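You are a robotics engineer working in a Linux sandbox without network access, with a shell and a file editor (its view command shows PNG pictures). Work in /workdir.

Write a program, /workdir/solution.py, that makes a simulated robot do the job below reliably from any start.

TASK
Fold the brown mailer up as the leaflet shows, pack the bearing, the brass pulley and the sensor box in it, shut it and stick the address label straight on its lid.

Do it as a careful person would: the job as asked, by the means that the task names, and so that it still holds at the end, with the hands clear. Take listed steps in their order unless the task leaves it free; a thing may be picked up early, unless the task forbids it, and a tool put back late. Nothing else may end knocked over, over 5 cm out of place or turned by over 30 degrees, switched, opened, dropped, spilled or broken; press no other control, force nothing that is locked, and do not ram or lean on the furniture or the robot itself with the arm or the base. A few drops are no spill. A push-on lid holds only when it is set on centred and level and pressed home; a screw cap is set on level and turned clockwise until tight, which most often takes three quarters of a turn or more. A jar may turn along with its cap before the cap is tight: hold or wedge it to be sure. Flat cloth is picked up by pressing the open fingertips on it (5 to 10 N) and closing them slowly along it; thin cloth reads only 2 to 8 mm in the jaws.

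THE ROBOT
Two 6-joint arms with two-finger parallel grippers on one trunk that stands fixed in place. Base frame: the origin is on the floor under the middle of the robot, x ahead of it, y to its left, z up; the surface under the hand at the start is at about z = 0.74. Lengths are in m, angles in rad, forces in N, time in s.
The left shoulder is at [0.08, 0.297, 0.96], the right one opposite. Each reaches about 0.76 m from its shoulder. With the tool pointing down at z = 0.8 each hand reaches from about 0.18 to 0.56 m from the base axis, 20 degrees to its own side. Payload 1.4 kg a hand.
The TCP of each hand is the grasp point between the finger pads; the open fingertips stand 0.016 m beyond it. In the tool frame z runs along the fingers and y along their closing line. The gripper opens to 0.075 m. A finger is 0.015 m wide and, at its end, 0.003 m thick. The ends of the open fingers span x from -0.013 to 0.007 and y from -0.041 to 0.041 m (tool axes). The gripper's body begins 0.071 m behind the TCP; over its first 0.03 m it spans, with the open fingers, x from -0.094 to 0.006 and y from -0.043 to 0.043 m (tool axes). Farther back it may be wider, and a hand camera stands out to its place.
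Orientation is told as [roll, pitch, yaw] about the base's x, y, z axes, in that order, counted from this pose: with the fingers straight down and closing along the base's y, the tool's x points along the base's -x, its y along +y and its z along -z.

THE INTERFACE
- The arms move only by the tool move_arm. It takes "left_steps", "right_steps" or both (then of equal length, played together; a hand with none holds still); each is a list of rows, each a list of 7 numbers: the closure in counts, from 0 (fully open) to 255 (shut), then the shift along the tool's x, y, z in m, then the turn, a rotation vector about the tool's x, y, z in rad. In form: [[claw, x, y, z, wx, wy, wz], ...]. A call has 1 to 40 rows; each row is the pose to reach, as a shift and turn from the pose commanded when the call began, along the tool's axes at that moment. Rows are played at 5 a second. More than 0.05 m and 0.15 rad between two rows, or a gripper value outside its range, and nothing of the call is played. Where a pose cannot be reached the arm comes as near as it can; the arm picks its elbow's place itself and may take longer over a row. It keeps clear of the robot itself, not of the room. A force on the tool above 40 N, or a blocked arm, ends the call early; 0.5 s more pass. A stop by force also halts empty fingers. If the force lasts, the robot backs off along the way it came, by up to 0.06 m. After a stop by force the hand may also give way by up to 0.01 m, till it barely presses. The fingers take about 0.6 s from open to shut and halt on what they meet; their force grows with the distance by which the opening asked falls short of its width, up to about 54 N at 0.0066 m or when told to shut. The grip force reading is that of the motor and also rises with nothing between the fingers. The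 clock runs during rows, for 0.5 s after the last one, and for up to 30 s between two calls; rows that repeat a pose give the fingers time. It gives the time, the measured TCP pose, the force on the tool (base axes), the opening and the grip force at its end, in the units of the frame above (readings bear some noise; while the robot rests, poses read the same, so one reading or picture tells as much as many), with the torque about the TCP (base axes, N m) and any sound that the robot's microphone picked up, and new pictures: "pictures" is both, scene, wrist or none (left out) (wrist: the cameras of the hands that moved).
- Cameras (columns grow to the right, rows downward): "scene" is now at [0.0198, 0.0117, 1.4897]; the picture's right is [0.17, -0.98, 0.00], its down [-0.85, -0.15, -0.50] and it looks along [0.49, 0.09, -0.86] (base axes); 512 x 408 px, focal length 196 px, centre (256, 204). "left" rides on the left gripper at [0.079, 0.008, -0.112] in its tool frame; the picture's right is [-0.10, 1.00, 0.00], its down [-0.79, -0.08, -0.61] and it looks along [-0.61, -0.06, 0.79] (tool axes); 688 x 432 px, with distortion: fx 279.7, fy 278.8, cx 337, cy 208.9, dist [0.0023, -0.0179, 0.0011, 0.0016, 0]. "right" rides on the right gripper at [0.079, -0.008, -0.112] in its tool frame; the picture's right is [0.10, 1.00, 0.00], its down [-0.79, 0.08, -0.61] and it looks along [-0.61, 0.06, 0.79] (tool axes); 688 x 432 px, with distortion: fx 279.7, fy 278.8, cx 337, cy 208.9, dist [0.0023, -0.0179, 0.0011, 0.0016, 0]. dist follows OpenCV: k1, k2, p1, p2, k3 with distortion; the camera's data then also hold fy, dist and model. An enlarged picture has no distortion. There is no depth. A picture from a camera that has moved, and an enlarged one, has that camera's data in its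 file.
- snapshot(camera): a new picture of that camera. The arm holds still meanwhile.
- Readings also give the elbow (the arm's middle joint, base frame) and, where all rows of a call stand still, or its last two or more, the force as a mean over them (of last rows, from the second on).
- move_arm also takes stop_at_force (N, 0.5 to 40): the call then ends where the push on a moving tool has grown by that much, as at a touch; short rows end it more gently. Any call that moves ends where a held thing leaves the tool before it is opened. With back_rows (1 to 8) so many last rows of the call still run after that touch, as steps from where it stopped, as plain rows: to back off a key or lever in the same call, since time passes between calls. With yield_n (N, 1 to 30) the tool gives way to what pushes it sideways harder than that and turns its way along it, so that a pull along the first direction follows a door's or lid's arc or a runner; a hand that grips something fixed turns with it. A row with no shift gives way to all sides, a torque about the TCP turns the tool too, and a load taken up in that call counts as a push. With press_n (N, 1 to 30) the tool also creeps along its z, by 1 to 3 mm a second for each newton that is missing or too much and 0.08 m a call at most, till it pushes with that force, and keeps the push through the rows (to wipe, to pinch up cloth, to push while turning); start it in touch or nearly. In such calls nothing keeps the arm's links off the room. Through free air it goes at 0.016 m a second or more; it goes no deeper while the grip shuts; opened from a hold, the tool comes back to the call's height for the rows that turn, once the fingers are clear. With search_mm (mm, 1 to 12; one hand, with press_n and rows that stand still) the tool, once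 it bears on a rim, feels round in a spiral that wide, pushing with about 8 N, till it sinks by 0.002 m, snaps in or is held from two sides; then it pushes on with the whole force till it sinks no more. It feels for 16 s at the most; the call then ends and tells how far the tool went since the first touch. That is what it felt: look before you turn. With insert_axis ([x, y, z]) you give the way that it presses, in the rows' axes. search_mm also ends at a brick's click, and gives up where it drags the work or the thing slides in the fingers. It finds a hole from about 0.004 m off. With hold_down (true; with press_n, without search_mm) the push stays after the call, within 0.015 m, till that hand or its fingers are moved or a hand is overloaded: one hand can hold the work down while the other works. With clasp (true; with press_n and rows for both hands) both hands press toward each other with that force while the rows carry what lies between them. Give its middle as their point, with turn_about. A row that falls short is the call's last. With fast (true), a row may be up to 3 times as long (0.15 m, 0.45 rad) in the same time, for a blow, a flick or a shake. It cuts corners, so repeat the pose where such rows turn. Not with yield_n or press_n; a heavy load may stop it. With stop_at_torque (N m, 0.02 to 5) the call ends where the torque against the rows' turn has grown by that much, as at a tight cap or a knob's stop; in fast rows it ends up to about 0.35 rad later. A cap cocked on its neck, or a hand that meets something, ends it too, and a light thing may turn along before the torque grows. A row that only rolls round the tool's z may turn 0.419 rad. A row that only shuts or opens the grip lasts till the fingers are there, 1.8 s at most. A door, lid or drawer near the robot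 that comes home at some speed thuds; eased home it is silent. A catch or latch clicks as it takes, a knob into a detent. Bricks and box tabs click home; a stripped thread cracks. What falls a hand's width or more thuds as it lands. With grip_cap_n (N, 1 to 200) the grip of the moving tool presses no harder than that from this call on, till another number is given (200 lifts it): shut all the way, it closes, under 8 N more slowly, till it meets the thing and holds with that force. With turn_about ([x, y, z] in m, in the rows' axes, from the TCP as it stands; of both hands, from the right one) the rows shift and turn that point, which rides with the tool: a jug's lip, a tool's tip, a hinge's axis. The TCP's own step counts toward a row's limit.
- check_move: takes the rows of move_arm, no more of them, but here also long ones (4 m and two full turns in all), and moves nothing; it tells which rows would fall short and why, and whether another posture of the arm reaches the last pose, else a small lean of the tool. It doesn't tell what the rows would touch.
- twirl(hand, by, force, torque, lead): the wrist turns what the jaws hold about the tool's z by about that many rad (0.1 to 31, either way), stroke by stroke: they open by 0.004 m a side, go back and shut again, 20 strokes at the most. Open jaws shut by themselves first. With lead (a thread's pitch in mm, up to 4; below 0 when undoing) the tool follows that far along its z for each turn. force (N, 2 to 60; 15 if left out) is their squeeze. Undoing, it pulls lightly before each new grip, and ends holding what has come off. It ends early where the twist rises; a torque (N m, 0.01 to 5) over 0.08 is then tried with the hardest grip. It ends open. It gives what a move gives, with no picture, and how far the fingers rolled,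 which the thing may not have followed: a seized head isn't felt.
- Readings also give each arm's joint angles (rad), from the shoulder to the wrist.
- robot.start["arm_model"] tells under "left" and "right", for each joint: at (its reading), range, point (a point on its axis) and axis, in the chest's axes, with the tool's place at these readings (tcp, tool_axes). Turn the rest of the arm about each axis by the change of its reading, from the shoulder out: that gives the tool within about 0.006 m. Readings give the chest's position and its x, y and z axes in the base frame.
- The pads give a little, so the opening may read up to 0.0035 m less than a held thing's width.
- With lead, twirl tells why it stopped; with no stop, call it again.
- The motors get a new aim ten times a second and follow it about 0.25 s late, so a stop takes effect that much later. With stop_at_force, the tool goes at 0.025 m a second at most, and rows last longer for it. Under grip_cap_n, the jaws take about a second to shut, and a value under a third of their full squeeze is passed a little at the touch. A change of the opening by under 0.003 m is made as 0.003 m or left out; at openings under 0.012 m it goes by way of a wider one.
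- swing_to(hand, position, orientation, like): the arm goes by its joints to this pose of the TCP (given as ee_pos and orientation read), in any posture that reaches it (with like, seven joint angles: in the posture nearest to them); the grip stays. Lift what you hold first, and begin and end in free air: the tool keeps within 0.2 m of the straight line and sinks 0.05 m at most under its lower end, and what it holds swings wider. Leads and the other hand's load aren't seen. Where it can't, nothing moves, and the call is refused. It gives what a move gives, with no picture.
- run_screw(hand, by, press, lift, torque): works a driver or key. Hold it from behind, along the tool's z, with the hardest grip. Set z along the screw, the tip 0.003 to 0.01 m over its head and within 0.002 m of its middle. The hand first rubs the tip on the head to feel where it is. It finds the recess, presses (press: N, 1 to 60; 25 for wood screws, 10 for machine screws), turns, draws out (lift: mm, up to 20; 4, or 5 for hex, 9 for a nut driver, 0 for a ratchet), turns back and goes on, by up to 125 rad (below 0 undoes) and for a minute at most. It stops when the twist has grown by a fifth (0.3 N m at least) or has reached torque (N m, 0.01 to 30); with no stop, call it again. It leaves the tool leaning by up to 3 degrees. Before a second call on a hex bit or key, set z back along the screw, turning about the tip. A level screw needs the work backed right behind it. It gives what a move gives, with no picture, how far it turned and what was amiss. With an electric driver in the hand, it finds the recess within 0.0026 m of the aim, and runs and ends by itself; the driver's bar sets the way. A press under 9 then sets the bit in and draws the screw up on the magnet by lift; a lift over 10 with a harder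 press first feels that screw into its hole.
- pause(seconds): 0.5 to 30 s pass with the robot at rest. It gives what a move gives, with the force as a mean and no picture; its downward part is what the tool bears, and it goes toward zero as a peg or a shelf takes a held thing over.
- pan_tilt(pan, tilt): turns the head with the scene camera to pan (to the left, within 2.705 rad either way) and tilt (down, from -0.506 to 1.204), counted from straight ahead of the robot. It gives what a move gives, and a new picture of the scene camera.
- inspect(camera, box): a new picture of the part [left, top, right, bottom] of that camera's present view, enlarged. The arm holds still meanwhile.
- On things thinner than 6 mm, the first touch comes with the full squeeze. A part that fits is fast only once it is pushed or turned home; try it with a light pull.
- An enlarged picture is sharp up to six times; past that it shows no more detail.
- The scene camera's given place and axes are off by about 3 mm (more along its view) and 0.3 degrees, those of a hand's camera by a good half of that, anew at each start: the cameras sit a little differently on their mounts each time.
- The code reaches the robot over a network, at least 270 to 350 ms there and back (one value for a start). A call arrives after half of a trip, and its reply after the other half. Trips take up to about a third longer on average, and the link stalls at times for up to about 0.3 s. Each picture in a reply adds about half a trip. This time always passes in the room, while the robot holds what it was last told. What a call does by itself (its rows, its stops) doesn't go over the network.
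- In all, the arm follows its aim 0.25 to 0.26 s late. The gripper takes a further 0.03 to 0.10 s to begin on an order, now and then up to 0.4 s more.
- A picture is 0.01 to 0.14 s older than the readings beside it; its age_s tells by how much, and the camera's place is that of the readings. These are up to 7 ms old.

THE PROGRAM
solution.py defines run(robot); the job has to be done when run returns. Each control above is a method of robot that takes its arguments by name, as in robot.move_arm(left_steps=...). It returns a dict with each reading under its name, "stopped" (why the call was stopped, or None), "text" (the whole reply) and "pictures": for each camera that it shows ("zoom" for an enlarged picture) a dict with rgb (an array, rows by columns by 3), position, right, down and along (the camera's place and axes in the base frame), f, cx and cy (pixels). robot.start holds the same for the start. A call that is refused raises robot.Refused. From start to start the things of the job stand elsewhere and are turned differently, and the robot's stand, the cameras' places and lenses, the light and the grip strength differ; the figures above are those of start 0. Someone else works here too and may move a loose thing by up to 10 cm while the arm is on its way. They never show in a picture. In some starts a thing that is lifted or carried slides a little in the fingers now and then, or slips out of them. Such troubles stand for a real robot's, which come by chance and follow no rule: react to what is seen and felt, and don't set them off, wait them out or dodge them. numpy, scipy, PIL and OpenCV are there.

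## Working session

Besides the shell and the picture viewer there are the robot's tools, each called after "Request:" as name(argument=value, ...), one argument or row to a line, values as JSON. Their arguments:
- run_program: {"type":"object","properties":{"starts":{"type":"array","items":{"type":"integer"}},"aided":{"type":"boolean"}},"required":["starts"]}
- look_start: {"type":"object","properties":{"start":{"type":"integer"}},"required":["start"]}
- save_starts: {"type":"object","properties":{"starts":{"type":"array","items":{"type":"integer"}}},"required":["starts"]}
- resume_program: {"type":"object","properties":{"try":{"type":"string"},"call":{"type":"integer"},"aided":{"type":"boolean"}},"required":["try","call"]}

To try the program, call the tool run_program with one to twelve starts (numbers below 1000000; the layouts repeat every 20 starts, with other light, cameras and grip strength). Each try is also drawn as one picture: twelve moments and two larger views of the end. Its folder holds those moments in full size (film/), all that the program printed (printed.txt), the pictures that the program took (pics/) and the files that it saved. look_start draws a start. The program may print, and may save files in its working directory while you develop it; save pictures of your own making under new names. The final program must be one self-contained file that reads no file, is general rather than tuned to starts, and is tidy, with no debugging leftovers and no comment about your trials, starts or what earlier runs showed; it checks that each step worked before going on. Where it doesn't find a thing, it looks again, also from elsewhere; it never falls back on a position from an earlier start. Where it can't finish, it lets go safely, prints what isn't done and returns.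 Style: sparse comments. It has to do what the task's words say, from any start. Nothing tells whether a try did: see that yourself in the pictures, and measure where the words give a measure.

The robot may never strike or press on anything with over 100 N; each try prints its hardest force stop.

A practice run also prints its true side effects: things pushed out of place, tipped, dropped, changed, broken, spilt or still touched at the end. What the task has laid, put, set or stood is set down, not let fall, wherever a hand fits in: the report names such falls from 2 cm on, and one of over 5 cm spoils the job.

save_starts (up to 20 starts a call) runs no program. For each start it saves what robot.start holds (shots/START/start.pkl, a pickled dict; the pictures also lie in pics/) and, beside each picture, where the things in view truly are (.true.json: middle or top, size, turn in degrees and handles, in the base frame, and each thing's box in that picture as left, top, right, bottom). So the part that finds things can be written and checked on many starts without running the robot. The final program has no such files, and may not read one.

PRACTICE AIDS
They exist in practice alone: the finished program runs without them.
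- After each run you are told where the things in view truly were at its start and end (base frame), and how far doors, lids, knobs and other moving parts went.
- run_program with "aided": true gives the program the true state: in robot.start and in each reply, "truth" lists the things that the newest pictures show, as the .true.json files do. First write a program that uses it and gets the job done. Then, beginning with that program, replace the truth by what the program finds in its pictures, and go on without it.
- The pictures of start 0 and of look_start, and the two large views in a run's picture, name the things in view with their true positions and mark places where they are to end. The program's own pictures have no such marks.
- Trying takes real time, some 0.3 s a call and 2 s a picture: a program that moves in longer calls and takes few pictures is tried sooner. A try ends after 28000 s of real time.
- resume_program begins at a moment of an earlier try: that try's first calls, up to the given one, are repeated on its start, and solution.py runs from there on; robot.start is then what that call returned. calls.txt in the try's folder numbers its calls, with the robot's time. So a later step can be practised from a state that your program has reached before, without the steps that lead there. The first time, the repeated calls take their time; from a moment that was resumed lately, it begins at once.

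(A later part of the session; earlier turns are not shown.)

```bash
cd /workdir; for s in 41 42 43; do echo "## $s"; sed -n '/== take/,$p' runs/085_start$s/log.txt | sed 's/  */ /g' | grep -v '^==\|look\|ear start\|ear free'; done; echo; sed -n '/== plan/,$p' runs/085_start46/log.txt | sed 's/  */ /g'; sed -n '/== plan/,/== blank/p' runs/085_start47/log.txt | sed 's/  */ /g' | cut -c1-170
```

```text
## 41
107 [319] ear over: r(45 51 38) e(-7 14 17) g0 F(1 -2 1)
110 [329] ear over: r(51 -44 15) e(-1 -10 -1) g0 F(1 2 0)
113 [339] ear over: r(50 40 27) e(-2 3 5) g0 F(1 -3 0)
116 [349] ear down: r(84 16 24) e(-1 -8 -5) g2 F(0 -1 12)
117 [352] let go: r(84 -2 79) e(-1 1 -1) g30 F(-1 1 -2)
122 [365] edge: r(163 -30 11) e(-3 -3 -2) g71 F(2 0 -1) l(58 -59 29) e(3 -1 0) g3 F(0 -2 19)
123 [368] top bent: r(78 -29 41) e(8 -2 1) g70 F(2 -1 2)
124 [370] top free: r(129 -28 91) e(-1 -1 0) g70 F(-1 2 -1)
126 [378] side up: r(59 -29 69) e(-1 -5 -1) g73 F(4 -1 0)
128 [386] squeezed: r(83 -22 23) e(-2 -2 5) g8 F(3 -4 1)
129 [388] rolled: r(89 -27 19) e(-4 -7 0) g13 F(2 -1 17)
131 [394] squeezed: r(84 -19 23) e(-1 1 4) g8 F(0 0 0)
132 [396] rolled: r(88 -25 18) e(-5 -5 -1) g13 F(2 1 18)
134 [402] squeezed: r(86 -19 22) e(1 1 4) g8 F(1 1 1)
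135 [405] rolled: r(91 -25 17) e(-2 -5 -2) g14 F(3 -1 20)
137 [412] squeezed: r(86 -19 22) e(1 1 4) g8 F(1 -1 0)
138 [414] rolled: r(92 -26 16) e(-1 -6 -3) g14 F(3 -2 22)
!! stopped in row 3 (right hand): the force on the tool passed its limit at 40 N (the reading 2 of 7 []
FAILED a side wall does not latch
## 42
113 [333] ear over: r(48 57 37) e(-4 20 12) g0 F(2 -2 0)
116 [342] ear over: r(50 -42 17) e(-2 -8 -3) g0 F(2 -3 1)
119 [353] ear over: r(45 53 42) e(-7 17 17) g0 F(2 -1 1)
122 [363] ear down: r(82 21 27) e(-3 -4 -5) g2 F(0 2 10)
123 [365] let go: r(79 -4 81) e(-6 0 -3) g30 F(-2 3 -2)
128 [378] edge: r(163 -25 13) e(-3 2 -1) g70 F(2 5 -3) l(58 -57 31) e(4 7 2) g3 F(1 0 17)
129 [381] top bent: r(74 -26 42) e(3 1 1) g70 F(2 -1 1)
130 [383] top free: r(126 -25 90) e(-4 2 -3) g70 F(-3 3 0)
132 [391] side up: r(59 -25 68) e(-1 -1 -1) g73 F(6 -2 2)
134 [397] squeezed: r(85 -20 37) e(0 0 18) g5 F(2 -1 11)
135 [400] rolled: r(93 -22 35) e(0 -2 15) g9 F(2 -2 22)
137 [406] squeezed: r(85 -20 37) e(0 0 18) g5 F(4 -4 10)
138 [408] rolled: r(94 -23 33) e(2 -3 13) g10 F(1 -3 25)
140 [415] squeezed: r(85 -20 36) e(0 0 17) g5 F(4 -6 10)
141 [417] rolled: r(95 -25 31) e(2 -5 11) g10 F(1 -3 25)
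!! stopped in row 3 (right hand): the force on the tool passed its limit at 40 N (the reading 2 of 7 []
144 [426] squeezed: r(87 -21 35) e(2 -1 16) g5 F(3 -4 10)
145 [429] rolled: r(96 -26 28) e(4 -6 9) g9 F(1 -2 28)
FAILED a side wall does not latch
## 43
 63 [224] ear over: r(48 53 39) e(-4 16 15) g0 F(1 0 1)
 66 [234] ear over: r(52 -44 15) e(0 -10 -3) g0 F(0 1 0)
 69 [244] ear over: r(49 54 39) e(-3 17 15) g0 F(1 -3 0)
 72 [254] ear down: r(86 20 25) e(1 -4 -5) g2 F(-2 3 10)
 73 [257] let go: r(87 -3 79) e(2 0 -3) g30 F(-3 2 -1)
 78 [269] edge: r(164 -27 12) e(-2 0 -2) g70 F(0 3 -1) l(60 -59 27) e(3 -1 -3) g2 F(1 -1 18)
 79 [273] top bent: r(72 -27 41) e(1 1 0) g70 F(-2 2 0)
 80 [274] top free: r(131 -26 90) e(1 1 -3) g70 F(-4 3 -1)
 82 [283] side up: r(61 -24 67) e(0 0 -3) g73 F(3 0 -1)
!! stopped in row 3 (right hand): the held thing left the tool; the commanded pose is now the 2 of 13 []
 85 [292] squeezed: r(89 -27 10) e(4 -7 -10) g8 F(-1 -2 -5)
 86 [295] rolled: r(92 -33 13) e(-1 -13 -7) g12 F(6 -4 15)
 88 [301] squeezed: r(87 -19 24) e(2 1 4) g8 F(1 -1 2)
 89 [304] rolled: r(92 -24 19) e(0 -4 0) g14 F(3 -2 19)
 91 [310] squeezed: r(87 -18 22) e(2 2 3) g8 F(1 0 1)
 92 [312] rolled: r(93 -24 18) e(0 -4 -2) g14 F(3 -1 21)
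!! stopped in row 3 (right hand): the force on the tool passed its limit at 40 N (the reading 2 of 7 []
 95 [321] squeezed: r(90 -21 19) e(5 -1 0) g8 F(2 0 0)
 96 [323] rolled: r(96 -27 14) e(4 -7 -5) g14 F(4 -1 21)
!! stopped in row 3 (right hand): the force on the tool passed its limit at 40 N (the reading 2 of 7 []
FAILED a side wall does not latch

== plan: call 9 sim 31 real 85
 11 sensor box 0.87 (341 211) err(-3 2 0) tilt 0 space 16 grip [86. 15. 0. 0.08]
 16 [56] shut: l(173 325 11) e(1 0 -1) g44 F(1 0 0)
 18 [58] lifted: l(171 326 49) e(-1 1 1) g44 F(-2 1 -2)
 20 [64] parked [0.5 0.32] True: l(89 500 49) e(0 1 0) g44 F(5 -3 0)
 24 bearing 0.53 (204 185) err(-4 -3) tilt 0 space 14 grip [315. -25. 0. 0.08]
 26 bearing 0.79 (208 185) err(0 -3) tilt 0 
 28 bearing 0.52 (203 185) err(-5 -3) tilt 0 space 14 grip [315. -25. 0. 0.08]
 30 bearing 0.79 (208 185) err(0 -3) tilt 0 
 33 bearing 0.54 (204 185) err(-4 -3) tilt 0 space 14 grip [315. -25. 0. 0.08]
 35 bearing 0.79 (208 185) err(0 -3) tilt 0 
 37 bearing 0.55 (204 185) err(-4 -3) tilt 0 space 14 grip [315. -25. 0. 0.08]
 39 bearing 0.79 (208 185) err(0 -3) tilt 0 
 41 bearing 0.54 (204 185) err(-4 -3) tilt 0 space 14 grip [315. -25. 0. 0.08]
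 43 bearing 0.79 (208 185) err(0 -3) tilt 0 
 46 bearing 0.54 (204 185) err(-4 -3) tilt 0 space 14 grip [315. -25. 0. 0.08]
 48 bearing 0.79 (208 185) err(0 -3) tilt 0 
FAILED the bearing cannot be picked up
== plan: call 9 sim 30 real 86
 11 bearing 0.95 (298 191) err(2 1) tilt 0 space 15 grip [ 0. 15. 0. 0.08]
 15 [52] shut: l(-215 195 4) e(-2 1 -1) g43 F(1 -1 2)
 17 [54] lifted: l(-214 195 42) e(0 1 0) g43 F(-1 4 -1)
 19 [60] parked [0.38 0.44] True: l(-468 259 42) e(0 0 0) g43 F(-3 -2 -3)
 22 bearing 0.90 (381 441) err(1 1) tilt 0 
 22 pulley 0.83 (369 324) err(2 1) tilt 0 
 22 sensor box 0.84 (548 285) err(2 1 -0) tilt 0 
== clear: call 23 sim 71 real 150
 25 look (347 -94 57) seen 0.77 err(2 -2 0.2) | 
 25 [74] cage 10 turn -70 of -147 [(array([ 79, 206]), (-40, 0)), (array([-138, -58]), (0, 0))]:
!! 19 of 20 ["left : row 20 (row 20: the arm would meet the robot's body; short by 0.028 m and 0.0 rad)"]
 29 [87] landed: l(-94 217 -1) e(2 0 -1) g0 F(1 -1 5) r(-152 -73 2) e(0 -1 2) g0 F(0 0 8)
 30 [89] seated: l(-84 213 -1) e(-5 7 -1) g0 F(-3 3 4) r(-144 -66 2) e(-6 -8 2) g0 F(-4 -4 6)
 31 [94] slid: l(-312 6 -2) e(0 -2 -2) g0 F(-1 3 2) r(-12 106 4) e(-2 -15 4) g0 F(-4 -4 7)
 32 [96] trimmed: l(-312 6 -2) e(0 -3 -2) g0 F(-2 -2 3) r(-9 115 4) e(-1 -18 4) g0 F(-5 -5 7)
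 35 look (389 -5 -10) seen 0.94 err(2 -1 0.1) | 
 35 [102] cage 25 turn -80 of -80 [(array([-98, 109]), (0, 0)), (array([138, -58]), (-40, 10))]:
 39 [114] landed: l(117 114 -1) e(0 0 -1) g0 F(0 0 4) r(152 -72 6) e(0 0 5) g0 F(1 1 7)
 40 [116] seated: l(83 100 -1) e(-15 -9 -1) g0 F(2 1 0) r(149 -68 6) e(11 -10 5) g0 F(5 -3 6)
 41 [121] slid: l(-41 133 1) e(11 -11 1) g0 F(5 1 4) r(-53 -105 4) e(20 11 2) g0 F(5 -2 4)
 42 [122] trimmed: l(-51 136 0) e(9 -17 0) g0 F(3 1 3) r(-66 -105 4) e(18 20 3) g0 F(5 2 0)
 45 look (467 142 -120) seen 0.00 err(159 -287 -93.0) | llw=-6
 47 look (95 -330 105) seen 0.00 err(-212 -759 132.0) | llw=-6
 47 [129] cage -75 turn -70 of -168 [(array([138, 58]), (0, 0)), (array([-138, -58]), (0, 0))]:
!! 25 of 26 ["rightn: row 19 (row 19: the arm would meet the robot's body; short by 0.007 m and 0.017 rad)"]
!! 2 of 3 ["rightn: row 1 (row 1: the arm would meet the robot's body; short by 0.042 m and 0.052 rad)"]
!! 2 of 3 ["rightn: row 1 (row 1: the arm would meet the robot's body; short by 0.042 m and 0.07 rad)"]
!! 10 of 11 ["rightn: row 1 (row 1: the arm would meet the robot's body; short by 0.046 m and 0.07 rad)"]
 51 [148] landed: l(-223 -25 112) e(-71 -97 112) g0 F(-1 -1 1) r(-172 -98 140) e(-20 -26 140) g0 F(0 0 0)
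!! 7 of 8 ["rightn: row 1 (row 1: the arm would meet the robot's body; short by 0.04 m and 0.052 rad)"]
 52 [149] seated: l(-201 -41 113) e(-63 -99 113) g0 F(1 0 1) r(-172 -98 140) e(-34 -40 140) g0 F(0 0 1)
!! 39 of 41 ["rightn: row 1 (row 1: the arm would meet the robot's body; short by 0.042 m and 0.017 rad)"]
 56 look (366 126 -23) seen 0.09 err(1 -223 24.3) | 
 58 look (441 366 64) seen 0.08 err(76 17 110.8) | 
 58 [158] cage 24 turn -20 of -123 [(array([ 98, 109]), (80, -8)), (array([-138, -58]), (80, 10))]:
 62 [180] landed: l(-119 114 10) e(-2 0 9) g0 F(-4 1 7) r(-151 -73 7) e(1 -1 7) g0 F(1 -1 7)
 63 [182] seated: l(-108 107 10) e(-10 -2 10) g0 F(-5 2 8) r(-147 -67 8) e(-9 -9 8) g0 F(-6 -6 8)
 64 [188] slid: l(52 -169 7) e(6 -8 6) g0 F(0 1 4) r(-316 -235 2) e(8 2 2) g0 F(0 -3 3)
 65 [189] trimmed: l(50 -167 6) e(9 -13 5) g0 F(0 -1 4) r(-318 -235 2) e(13 3 1) g0 F(2 0 0)
 68 look (435 -5 -11) seen 0.09 err(53 -22 30.0) | lbe=4.1
 70 look (387 17 -42) seen 0.62 err(5 0 -0.5) | lbe=4.1
 70 [196] cage 26 turn -48 of -48 [(array([-98, 109]), (0, 0)), (array([138, -58]), (0, 0))]:
 74 [212] landed: l(118 113 23) e(0 -1 23) g0 F(1 1 18) r(151 -70 5) e(-1 2 5) g0 F(0 0 6)
 75 [214] seated: l(116 112 23) e(18 3 23) g0 F(7 3 14) r(146 -67 5) e(8 -9 5) g0 F(3 -5 6)
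 76 [218] slid: l(37 134 18) e(20 0 18) g0 F(12 -1 11) r(39 -143 3) e(23 9 3) g0 F(7 2 8)
 77 [219] trimmed: l(19 138 18) e(18 4 18) g0 F(10 1 11) r(32 -145 4) e(29 11 4) g0 F(8 0 6)
 80 look (352 31 -81) seen 0.43 err(4 1 -1.0) | 
== blank: call 81 sim 228 real 444
```

View /workdir/runs/085_start47/film.png

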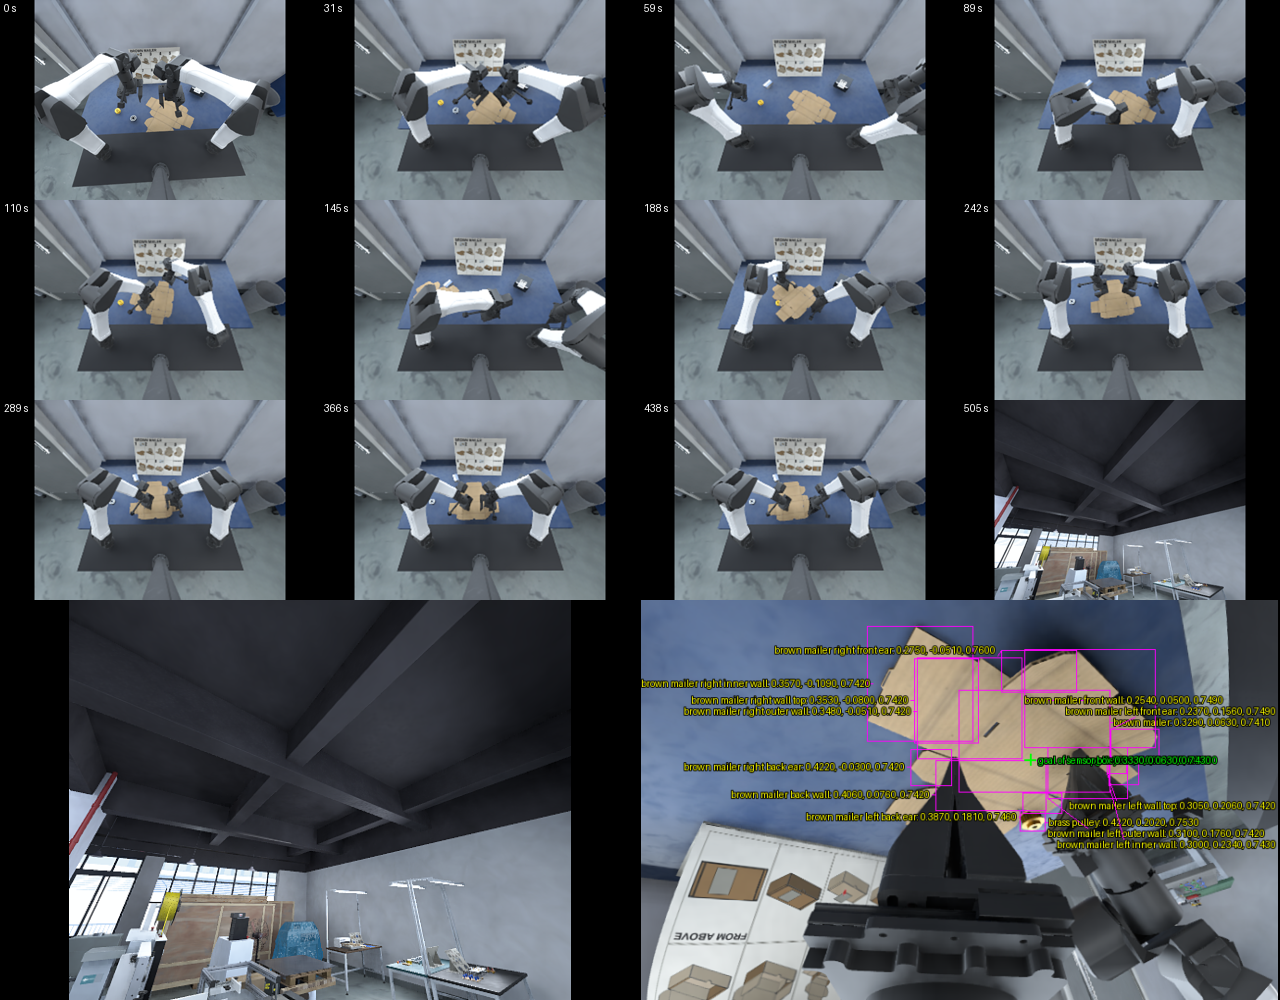

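```bash
cd /workdir; cat dev/mont.py; ls runs/085_start47/pics | grep png | tr '\n' ' '; sed -n 36,46p runs/085_start47/calls.txt | cut -c1-200
```

```text
import sys,glob
from PIL import Image, ImageDraw
def mont(fs,cols=3,out='/tmp/m.png',scale=1.0):
    ims=[Image.open(f).convert('RGB') for f in fs]
    w=int(max(i.width for i in ims)*scale); h=int(max(i.height for i in ims)*scale)
    W=Image.new('RGB',(w*min(cols,len(ims)),h*((len(ims)+cols-1)//cols)))
    for i,(f,im) in enumerate(zip(fs,ims)):
        im=im.resize((int(im.width*scale),int(im.height*scale)),Image.LANCZOS)
        d=ImageDraw.Draw(im); t=f.split('/')[-1][:-4]
        d.rectangle([0,0,6*len(t)+4,12],fill='black'); d.text((2,0),t,fill='yellow')
        W.paste(im,(w*(i%cols),h*(i//cols)))
    W.save(out)
if __name__=='__main__':
    mont(sys.argv[3:],int(sys.argv[1]),scale=float(sys.argv[2]))
000_left.png 000_right.png 000_scene.png 002_scene.png 003_zoom.png 004_zoom.png 005_zoom.png 008_left.png 008_right.png 010_left.png 010_right.png 011_left.png 011_right.png 015_left.png 029_zoom.png 033_zoom.png 047_zoom.png 060_zoom.png 061_zoom.png 062_zoom.png 074_zoom.png 075_zoom.png 076_zoom.png 088_zoom.png 089_zoom.png 090_zoom.png 103_zoom.png 105_left.png 105_right.png 106_left.png 106_right.png 107_left.png 107_right.png 110_zoom.png 120_zoom.png 140_zoom.png 159_zoom.png 177_zoom.png 195_scene.png 36 109.7 s move_arm
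37 110.7 s move_arm
38 111.8 s move_arm
39 114.5 s move_arm
40 116.4 s move_arm
41 120.8 s move_arm
42 122.1 s move_arm
43 123.9 s move_arm
44 128.7 s move_arm
45 129.2 s inspect
46 130.0 s inspect
```

```bash
cd /workdir; P=runs/085_start47/pics; python3 dev/mont.py 3 0.8 $P/047_zoom.png $P/060_zoom.png $P/061_zoom.png $P/074_zoom.png $P/088_zoom.png runs/085_start46/pics/0{2,3}*_left.png 2>&1 | tail -1; ls runs/085_start46/pics | grep left.png | tr '\n' ' '
```

```text
FileNotFoundError: [Errno 2] No such file or directory: 'runs/085_start46/pics/02*_left.png'
000_left.png 008_left.png 010_left.png 011_left.png 015_left.png 032_left.png 038_left.png 044_left.png 050_left.png 055_left.png 061_left.png 
```

View /tmp/m.png

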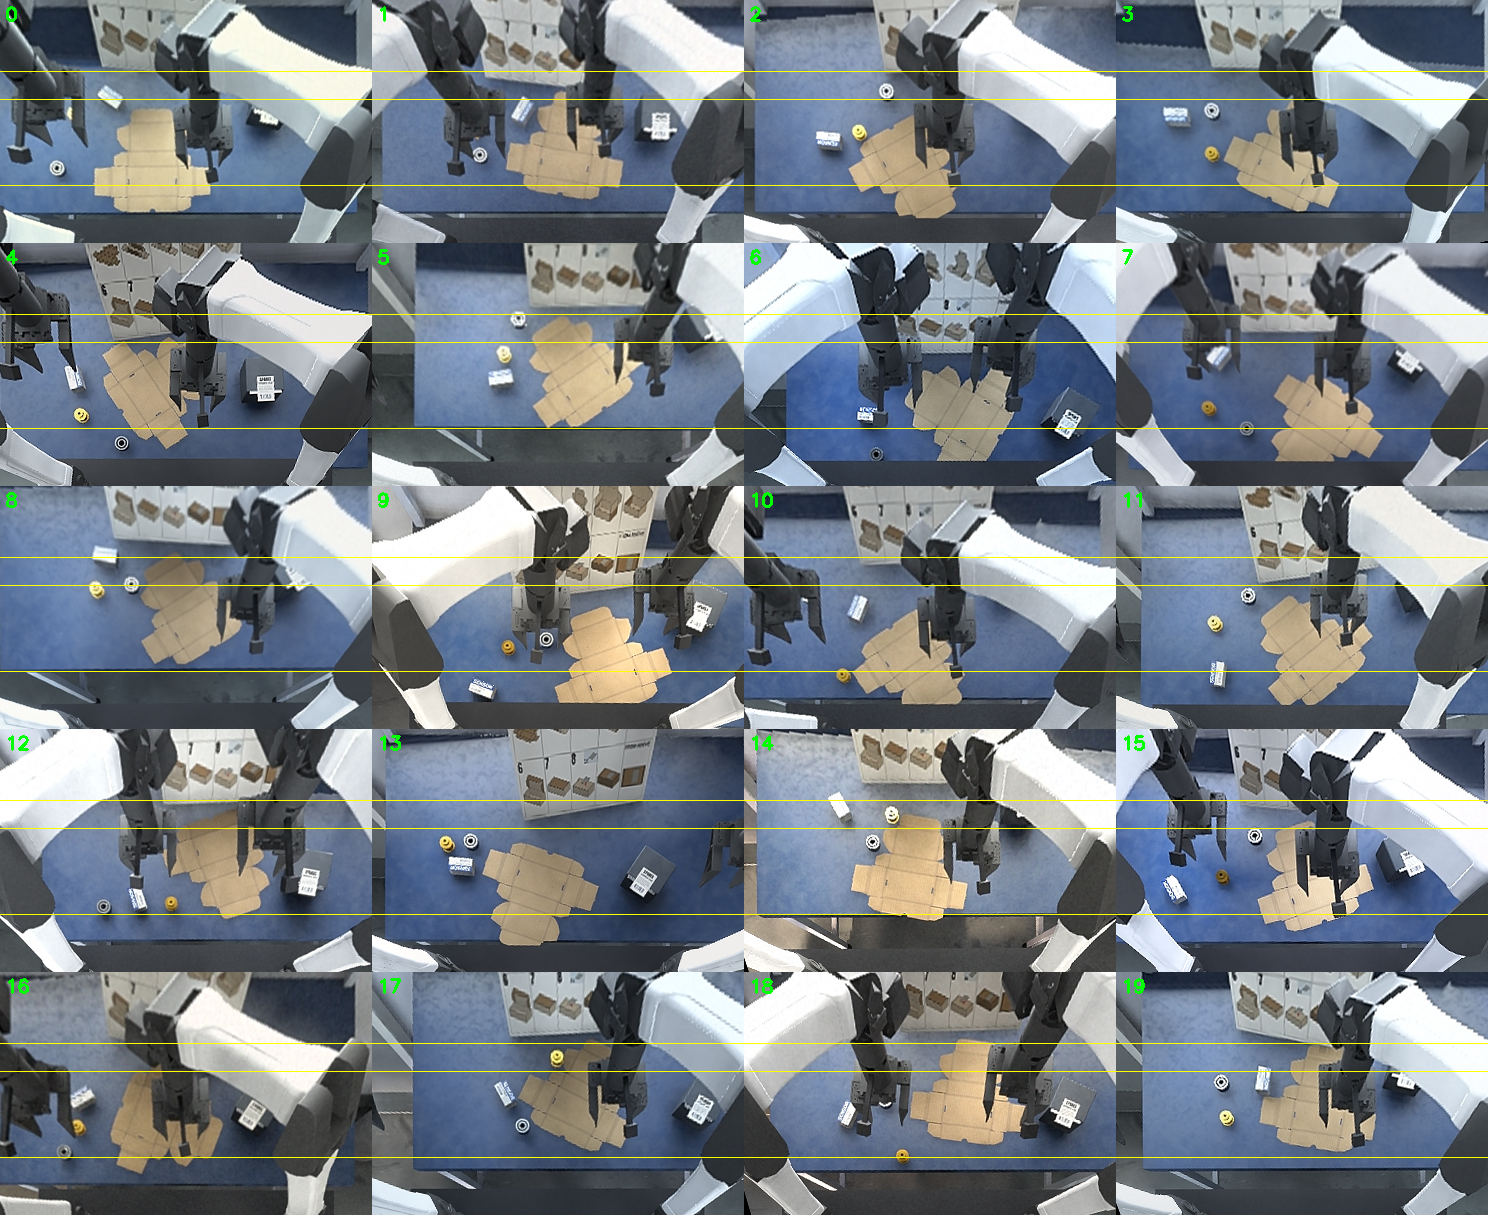

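```bash
cd /workdir; rm /tmp/m.png; P=runs/085_start47/pics; python3 dev/mont.py 3 0.65 $P/060_zoom.png $P/061_zoom.png $P/062_zoom.png $P/074_zoom.png runs/085_start46/pics/032_left.png
```

```text
(no output)
```

View /tmp/m.png

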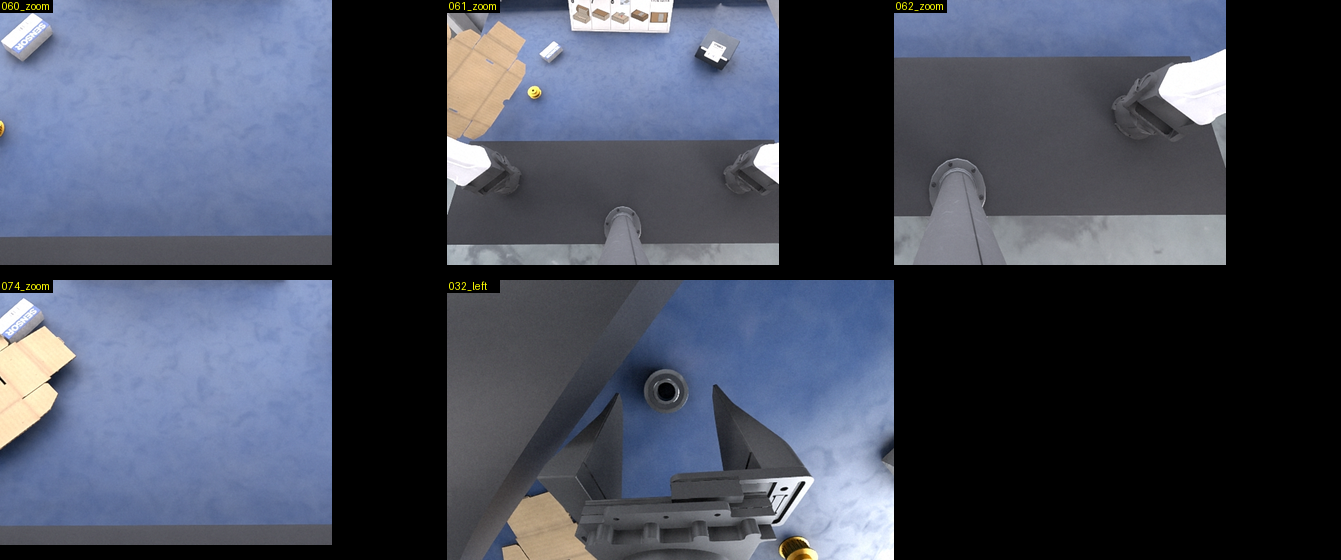

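```bash
cd /workdir; ./lg 081 '' 22 | cut -c1-230; ./lg 082 '' 40 | cut -c1-200; sed -n '/== plan/,/== clear/p' runs/085_start41/log.txt | sed 's/  */ /g' | cut -c1-150
```

```text
## 081_start1
239 [507] flap 29 r 37 give -1 force 7.3: r [-12 61 184] err [-2 0 1] gap 54 F [0 8 5] l [ 51 47 104] err [-1 -4 -5] gap 6 F [ 0 -6 8]
 bw=90.1 fw=90 liw=95 llw=172 low=90 lwt=85 lid=2.6 rlw=78 rwt=86 tf=27 | [0.409, 0.008, 0.741] yaw -89.0 tilt 0 (L 92.9)
241 [509] flap 55 r 36 give -0 force 7.6: r [-12 49 172] err [-2 -7 -7] gap 54 F [-2 6 5] l [ 51 47 104] err [-1 -4 -5] gap 6 F [ 0 -5 6]
 bw=90.0 fw=90 liw=95 llw=172 low=90 lwt=85 lid=2.7 rlw=78 rwt=86 tf=60 | [0.409, 0.008, 0.741] yaw -89.0 tilt 0 (L 92.9)
243 [511] flap 82 r 34 give 1 force 6.4: r [-10 44 157] err [ 0 -4 -9] gap 54 F [0 3 4] l [ 51 46 104] err [-1 -5 -5] gap 6 F [-1 -4 7]
 bw=90.0 fw=90 lfe=89 liw=95 llw=172 low=90 lwt=85 lid=2.9 rlw=78 tf=91 | [0.409, 0.008, 0.741] yaw -89.0 tilt 0 (L 92.9)
245 [514] flap held: r [ -8 43 133] err [ 2 -1 4] gap 16 F [0 0 1] l [ 51 46 104] err [-1 -6 -5] gap 5 F [-1 -1 6]
 bw=90.5 liw=95 llw=172 low=90 lwt=85 lid=2.3 rbe=89 rlw=78 rwt=86 tf=150 | [0.409, 0.008, 0.741] yaw -89.0 tilt 0 (L 92.9)
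== after flap call 247 real 256
248 [522] flap squeezed: r [ -7 42 133] err [ 3 -2 4] gap 17 F [ 1 -2 1]
 bw=90.5 liw=95 llw=168 low=90 lwt=85 lid=2.4 rbe=89 rlw=78 rwt=86 tf=150 | [0.409, 0.007, 0.741] yaw -89.0 tilt 0 (L 92.9)
250 [526] lowered: r [-10 -19 94] err [ 0 -5 1] gap 17 F [-1 1 3]
 bw=91.5 fw=90 liw=95 llw=167 lwt=85 lid=54 riw=93 rlw=88 rwt=86 tf=149 | [0.406, 0.004, 0.741] yaw -88.0 tilt 0 (L 145.2)
252 [529] entered: r [ -9 -36 68] err [ 1 -6 2] gap 23 F [ 0 -1 1]
 bw=91.5 fw=90 liw=95 llw=144 lwt=85 lid=76 riw=93 rlw=88 rwt=86 tf=127 | [0.404, 0.003, 0.741] yaw -87.0 tilt 0 (L 167.4)
254 [532] unrolled: r [ -3 -56 60] err [ 7 -5 -5] gap 56 F [-1 -1 2]
 fw=89 lfe=89 llw=103 lwt=85 lid=87 riw=93 rlw=89 row=90 rwt=86 tf=93 | [0.405, 0.003, 0.741] yaw -88.0 tilt 0
256 [534] home: r [ -2 -59 50] err [ 8 -6 3] gap 56 F [ 4 -2 18]
 fw=89 liw=95 llw=103 lwt=85 lid=92 riw=93 rlw=89 row=90 rwt=86 tf=91 | [0.404, 0.003, 0.741] yaw -88.0 tilt 0
258 [539] off: r [165 -22 188] err [ 0 -2 -1] gap 0 F [-1 -1 -2]
 liw=95 llw=103 low=90 lwt=85 lid=75 riw=93 rlw=88 row=90 rwt=86 tf=101 | [0.405, 0.004, 0.741] yaw -88.0 tilt 0 (L 165.6)
== after shut call 260 real 330
## 082_start1
resumed shut mismatch 0.0003 540.6 540.6
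 relook lfe=89 liw=95 llw=103 low=90 lwt=85 lid=75 rfe=89 rlw=88 row=90 rwt=86 | [0.405, 0.004, 0.741] yaw -88.0 tilt 0 (fw 89.4) (L 165.6)
 box [0.405 0.004] -87.7
0 -36 6 1 []
263 [547] pressed: r [ 3 -36 55] err [3 0 4] gap 0 F [-2 1 6]
 held bw=91.2 fw=89 llw=103 lid=92 rfe=89 riw=93 rlw=89 row=90 rwt=86 tf=89 | [0.405, 0.004, 0.741] yaw -88.0 tilt 0
 fw=89.3 tf=89.1 l=91.5 rwt=85.9 rfe=89.4 rlw=88.8 riw=93.3 row=89.5 bw=91.2 llw=103.3
[]
 free fw=89 low=90 lwt=85 lid=91 rfe=89 riw=93 rlw=89 row=90 rwt=86 tf=89 | [0.405, 0.004, 0.741] yaw -88.0 tilt 0
 l=91.2 fw=89.3 tf=89.1 rwt=85.9 lwt=84.6 rlw=88.8 rfe=89.4 riw=93.3 low=89.5 row=89.5
0 -36 14 1 []
268 [557] pressed: r [ 3 -37 52] err [ 3 -1 1] gap 0 F [-2 0 17]
 held bw=91.2 fw=89 llw=103 lid=92 rfe=89 riw=93 rlw=89 row=90 rwt=86 tf=89 | [0.405, 0.004, 0.741] yaw -88.0 tilt 0
 fw=89.3 tf=89.0 l=91.5 rwt=85.9 rlw=88.8 rfe=89.4 riw=93.3 row=89.5 llw=103.3 bw=91.2
[]
 free fw=89 low=90 lwt=85 lid=91 rfe=89 riw=93 rlw=89 row=90 rwt=86 tf=89 | [0.405, 0.004, 0.741] yaw -88.0 tilt 0
 l=91.1 fw=89.3 tf=89.0 rwt=85.9 lwt=84.6 rlw=88.8 rfe=89.4 riw=93.3 low=89.5 row=89.5
0 -36 14 12 []
273 [567] pressed: r [ 1 -39 52] err [ 1 -3 2] gap 0 F [-2 2 16]
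 held bw=91.2 fw=89 llw=103 lid=92 rfe=89 riw=93 rlw=89 row=90 rwt=86 tf=89 | [0.405, 0.004, 0.741] yaw -88.0 tilt 0
 fw=89.3 tf=88.8 l=91.5 rwt=85.9 rfe=89.4 rlw=88.8 riw=93.3 row=89.5 llw=103.3 bw=91.2
[]
 free fw=89 low=90 lwt=85 lid=91 rfe=89 riw=93 rlw=89 row=90 rwt=86 tf=89 | [0.405, 0.004, 0.741] yaw -88.0 tilt 0
 l=91.2 fw=89.3 tf=88.8 rwt=85.9 lwt=84.6 rlw=88.8 rfe=89.4 riw=93.3 low=89.5 row=89.5
-30 -10 14 1 []
278 [589] pressed: r [-27 -12 52] err [ 3 -2 1] gap 0 F [ 1 -2 14]
 held bw=91.2 fw=89 lfe=89 liw=95 llw=103 low=90 lwt=85 lid=92 rlw=89 tf=89 | [0.405, 0.004, 0.741] yaw -88.0 tilt 0
 l=91.5 tf=88.7 fw=89.3 llw=103.3 lwt=84.6 liw=94.6 bw=91.2 lfe=89.4 low=89.5 rlw=88.8
[]
 free bw=91.1 fw=89 lfe=89 liw=95 llw=103 low=90 lwt=85 lid=91 rwt=86 tf=89 | [0.405, 0.004, 0.741] yaw -88.0 tilt 0
 l=91.2 lwt=84.6 tf=88.7 fw=89.3 llw=103.3 liw=94.6 bw=91.1 lfe=89.4 low=89.5 rwt=85.9
45 -36 22 1 []
283 [600] pressed: r [ 50 -42 49] err [ 5 -6 -2] gap 0 F [-2 0 25]
 held bw=91.2 fw=89 lid=92 rbe=89 rfe=89 riw=93 rlw=89 row=90 rwt=86 tf=89 | [0.405, 0.004, 0.741] yaw -88.0 tilt 0
 rfe=89.4 rwt=85.9 rlw=88.8 riw=93.3 row=89.5 fw=89.3 tf=88.7 l=91.5 rbe=89.4 bw=91.2
[]
 free fw=89 lwt=85 lid=91 rbe=89 rfe=89 riw=93 rlw=89 row=90 rwt=86 tf=89 | [0.405, 0.004, 0.741] yaw -88.0 tilt 0 (bw 91.1)
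 rwt=85.8 l=91.1 rfe=89.4 rlw=88.8 riw=93.4 row=89.5 fw=89.3 tf=88.6 lwt=84.6 rbe=89.4
== after presses call 288 real 255
== plan: call 9 sim 30 real 72
 11 bearing 0.93 (393 257) err(-6 -5) tilt 0 space 44 grip [ 0. 15. 0. 0.08]
 15 [51] shut: l(290 -22 4) e(0 -1 -1) g43 F(0 1 1)
 17 [54] lifted: l(290 -21 41) e(0 -1 -1) g43 F(-1 -2 -2)
 18 [57] parked [0.38 0.3 ] True: l(330 -41 42) e(0 -1 1) g43 F(0 2 -4)
 22 sensor box 0.79 (545 103) err(-2 -11 0) tilt 0 space 16 grip [329. 15. 0. 0.08]
 26 [74] shut: l(162 152 8) e(0 -2 -4) g44 F(1 -2 -1)
!! stopped in row 3 (left hand): the held thing left the tool; the commanded pose is now the 2 of 3 []
!! stopped in row 1 (left hand): the held thing left the tool; the commanded pose is now the 0 of 3 []
 29 [81] lifted: l(162 153 47) e(0 -1 -2) g0 F(0 1 -1)
 32 sensor box 0.85 (527 86) err(-4 -5 0) tilt 0 
 35 sensor box 0.77 (531 83) err(0 -8 0) tilt 0 space 20 grip [333. 15. 0. 0.08]
 40 [108] shut: l(140 143 10) e(0 -1 -3) g44 F(1 -1 0)
 42 [111] lifted: l(140 143 47) e(0 0 -2) g44 F(-1 4 -1)
 44 [116] parked [0.5 0.38] True: l(428 65 49) e(-1 0 0) g44 F(1 2 0)
 51 bearing 0.74 (386 301) err(-3 -6) tilt 0 
 51 pulley 0.72 (483 273) err(-3 -5) tilt 0 
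 51 sensor box 0.88 (498 385) err(-3 -6 0) tilt 0 
== clear: call 52 sim 130 real 220
```

```bash
cd /workdir; cat dev/model.py; cat dev/chk.py | head -40; ls runs/085_start45/pics | tail -22 | grep png | tr '\n' ' '; ls runs/082_start1/pics | grep png | tr '\n' ' '
```

```text
"""Offline clearance checker."""
from scipy.spatial import ConvexHull
def _box(x,y,h): return [(a,b,c) for a in x for b in y for c in h]
def _cyl(c,axis,r,l0,l1,n=10):
    axis=unit(axis); e=unit(np.cross(axis,[0.3,0.5,0.8])); f=np.cross(axis,e)
    return np.array([np.array(c)+axis*l+r*(e*np.cos(t)+f*np.sin(t)) for l in (l0,l1) for t in np.linspace(0,2*np.pi,n,endpoint=False)])
def hand_parts(h,a):
    g=a.gap*500; parts={}
    for s in (-1,1):
        L=[((-4,6),2.5,0),((-27,6),6.5,26),((-63,8),20,60),((-94,9),25,69),((-94,9),25,76)]
        for k in range(4):
            parts['f%d%+d'%(k,s)]=sum([_box(x,(s*g,s*(g+t)),(hh,)) for x,t,hh in L[k:k+2]],[])
    parts['body']=_box((-94,6),(-43,43),(76,98))
    parts['motor']=_cyl((-44,0,0),(0,0,1),29,98,210)
    parts['cam']=_box((68,97),(-14,14),(114,142))
    parts['stalk']=_box((-20,70),(-4,4),(120,130))
    out={k:a.p+(np.array(v,float)*[1,1,-1]*MM)@a.R.T for k,v in parts.items()}
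    q=inverse(h,a.p,a.R)[0]; _,_,P,ax=forward(h,q)
    out['j5']=_cyl(P[4],ax[4],0.033,-0.04,0.085)
    out['link']=_cyl(P[3],P[4]-P[3],0.04,-0.03,0.09)
    out['fore']=_cyl(P[2],P[3]-P[2],0.045,0,0.25)
    return out
def hull_points(V,step=0.006):
    H=ConvexHull(V); out=[V]
    for s in H.simplices:
        for i in range(3):
            a,b=V[s[i]],V[s[(i+1)%3]]; n=int(np.linalg.norm(b-a)/step)
            if n: out.append(a+(b-a)*np.linspace(0,1,n+2)[1:-1,None])
    return np.vstack(out)
def sdist(V,P):
    E=ConvexHull(V).equations
    return (P@E[:,:3].T+E[:,3]).max(1).min()
def fill(poly,step=3.0):
    poly=np.array(poly,np.float32); lo,hi=poly.min(0),poly.max(0)
    G=[(x,y) for x in np.arange(lo[0],hi[0],step*1.5) for y in np.arange(lo[1],hi[1],step*1.5) if cv2.pointPolygonTest(poly,(float(x),float(y)),False)>=0]
    for a,b in zip(poly,np.roll(poly,-1,0)):
        G+=[a+(b-a)*t for t in np.linspace(0,1,int(np.linalg.norm(b-a)/step)+2)]
    return np.c_[np.array(G),np.full(len(G),1.3)]
def _m(p,su,sv): return [(u*su,v*sv) for u,v in p]
_ear=[(85,55.2),(129.5,55.2),(133.3,59.5),(133.3,87.5),(107.5,102),(85,103.5)]
_wing=[(77,107.5),(80.5,107.5),(92.8,112.9),(100.8,119.5),(110.5,131.5),(122,150.9),(122,183),(77,199)]
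def _rect(u0,u1,v0,v1): return [(u0,v0),(u1,v0),(u1,v1),(u0,v1)]
PAN={'front':(None,(0,-51.5),(-1,0),_rect(-86,86,-105.7,-51.5)),'back':(None,(0,51.5),(1,0),_rect(-86,86,51.5,104.5)),
     'lid':('back',(0,104.5),(1,0),_rect(-78,78,104.5,204.5)),'flap':('lid',(0,204.5),(1,0),[(-73,204.5),(73,204.5),(73,235),(58,252),(-58,252),(-73,235)])}
for n,s in (('r',1),('l',-1)):
    PAN[n+'fe']=('front',(85*s,0),(0,-s),_m(_ear,s,-1)); PAN[n+'be']=('back',(85*s,0),(0,-s),_m(_ear,s,1))
    PAN[n+'wing']=('lid',(77*s,0),(0,-s),_m(_wing,s,1))
    PAN[n+'out']=(None,(88.3*s,0),(0,-s),_m(_rect(88.3,141.5,-53.5,53.5),s,1))
    PAN[n+'top']=(n+'out',(141.5*s,0),(0,-s),_m(_rect(141.5,148,-50,50),s,1))
    PAN[n+'in']=(n+'top',(148*s,0),(0,-s),_m(_rect(148,200.5,-48,48),s,1))
PTS={k:fill(v[3]) for k,v in PAN.items()}
def panels(box,ang):
    out={}
    for k in PAN:
        P=PTS[k]; j=k
        while j:
            par,c,ax,_=PAN[j]; c=np.array([*c,1.3])
            P=(P-c)@rot(np.array([*ax,0])*ang.get(j,0)*DEG).T+c; j=par
        out[k]=box.centre+P@box.R.T*MM
    return out
class Mock(Arms):
    def __init__(self,box):
        self.box=box; self.aim={h:PARK[h] for h in HANDS}; self.ang={}; self.skip=(); self.log=[]; self.rows_n=0
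        self.shift=np.zeros(3); self.offset={h:np.zeros(6) for h in HANDS}; self.trim={h:np.zeros(6) for h in HANDS}; self.sent={h:self.command(h,PARK[h]) for h in HANDS}
        self.every=2
    def pose(self,h): return self.aim[h].p,self.aim[h].R
    def gap(self,h): return self.aim[h].gap
    def settle(self,*a,**k): pass
    def go(self,ways,step=0.035,turn=0.135,pictures='none',**o):
        rows=self.plan(ways,step,turn); n=max(map(len,rows.values())); self.rows_n+=n+4.5
        pan=panels(self.box,self.ang); res={}
        def rec(key,val,what):
            if val<res.get(key,(9e9,))[0]: res[key]=(val,what)
        for i in range(n):
            for h,r in rows.items():
                a,q,Q=r[min(i,len(r)-1)]; self.aim[h]=a; self.sent[h]=(q,Q)
                rec(h[0]+' reach',min(inverse(h,q,Q)[1],inverse(h,a.p,a.R)[1])*100,'')
            if i%self.every and i!=n-1: continue
            parts={h:hand_parts(h,self.aim[h]) for h in HANDS}
            for h in rows:
                allp=np.vstack(list(parts[h].values())); low=allp[allp[:,2]<0.87]
                if len(low): rec(h[0]+' x',low[:,0].min()*1000,'')
                for k,V in parts[h].items():
                    if k[:2]!='f0': rec(h[0]+' z',(V[:,2].min()-TABLE)*1000,k)
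                    if k in('fore','link'): continue
                    for pn,P in pan.items():
                        if pn in self.skip or P[:,2].max()<TABLE+0.003: continue
                        rec(h[0]+' box',sdist(V,P)*1000,'%s/%s@%d'%(k,pn,i))
            if np.linalg.norm(self.aim['left'].p-self.aim['right'].p)<0.35:
                for k,V in parts['left'].items():
                    P=hull_points(V,0.012)
                    for k2,V2 in parts['right'].items():
                        if np.linalg.norm(V.mean(0)-V2.mean(0))<0.22: rec('hands',sdist(V2,P)*1000,'%s/%s@%d'%(k,k2,i))
        self.log.append('  %2d rows: '%n+' | '.join('%s %d %s'%(k,v[0],v[1]) for k,v in sorted(res.items()) if not(k.endswith(' z') and v[0]>15) and not(k.endswith(' x') and v[0]>200) and not (k.endswith('box') and v[0]>25) and not (k.endswith('reach') and v[0]>50)))
        print(self.log[-1]); return True
PARK = {h: Aim([0.25, 0.5 * SIDE[h], 0.99], DOWN, OPEN) for h in HANDS}
def outreach(F,h,a,z=0.085):
    allp=np.vstack([hull_points(V,0.02) for k,V in hand_parts(h,a).items() if k not in('fore','link')]); low=allp[allp[:,2]<TABLE+z]
    return ((low-F.box.centre)@F.axes(h))[:,0].max()*1000 if len(low) else 0
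_HE={}
def _hulls(gap):
    if gap not in _HE:
        a=Aim(np.zeros(3),np.eye(3),gap); g=gap*500; parts={}
        for s in (-1,1):
            L=[((-4,6),2.5,0),((-27,6),6.5,26),((-63,8),20,60),((-94,9),25,69),((-94,9),25,76)]
            for k in range(4): parts['f%d%+d'%(k,s)]=sum([_box(x,(s*g,s*(g+t)),(hh,)) for x,t,hh in L[k:k+2]],[])
        parts['body']=_box((-94,6),(-43,43),(76,98)); parts['motor']=_cyl((-44,0,0),(0,0,1),29,98,210)
        parts['cam']=_box((68,97),(-14,14),(114,142)); parts['stalk']=_box((-20,70),(-4,4),(120,130))
        V={k:np.array(v,float)*[1,1,-1]*MM for k,v in parts.items()}
        E={k:np.unique(np.round(ConvexHull(v).equations,6),axis=0) for k,v in V.items()}
        names=list(E); idx=np.cumsum([0]+[len(E[k]) for k in names])[:-1]
        _HE[gap]=(names,idx,np.vstack([E[k] for k in names]),np.vstack([hull_points(v,0.015) for k,v in V.items() if k[:2]!='f0']))
    return _HE[gap]
def cloud(box,angs,skip=(),step=2):
    P=[];L=[]
    for ang in angs:
        for k,v in panels(box,ang).items():
            if k not in skip and v[:,2].max()>TABLE+0.003: P.append(v[::step]); L+=[k]*len(v[::step])
    return np.vstack(P),L
def fast(h,a,cl):
    names,idx,E,pts=_hulls(round(a.gap,3)); P,L=cl
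    d=np.maximum.reduceat(((P-a.p)@a.R)@E[:,:3].T+E[:,3],idx,axis=1); i,j=np.unravel_index(d.argmin(),d.shape)
    m=(d[i,j],names[j],L[i])
    _,_,Q,ax=forward(h,inverse(h,a.p,a.R)[0]); t=np.clip((P-Q[4])@ax[4],-0.04,0.085); dj=np.linalg.norm(P-Q[4]-t[:,None]*ax[4],axis=1)-0.033
    m=min(m,(dj.min(),'j5',L[dj.argmin()]))
    W=np.vstack([a.p+pts@a.R.T,_cyl(Q[4],ax[4],0.033,-0.04,0.085)])
    return min(m,(W[:,2].min()-TABLE,'low','table')),W
import sys
for f in ('src/a_core.py','src/b_see.py','src/c_fold.py','src/d_pack.py','dev/model.py'): exec(open('/workdir/'+f).read())
x,y,yaw=map(float,sys.argv[2:5]) if len(sys.argv)>2 else (0.371,-0.027,-99)
box=Box((x,y),yaw*DEG); A=Mock(box); F=Folder(A,box); F.w='right'; F.o='left'
F.note=lambda t,*a,**k:print(t)
F.touched=lambda h:None
exec(open('/workdir/src/e6.py').read().split('\n',1)[1]) 
exec(sys.argv[1])
print(A.rows_n/5)
314_zoom.png 317_zoom.png 320_zoom.png 325_right.png 330_right.png 332_right.png 335_zoom.png 340_zoom.png 346_zoom.png 347_zoom.png 350_scene.png 318_scene.png 319_zoom.png 322_zoom.png 324_zoom.png 327_zoom.png 329_zoom.png 333_zoom.png 335_zoom.png 338_zoom.png 340_zoom.png 343_zoom.png 345_zoom.png 347_scene.png 
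```

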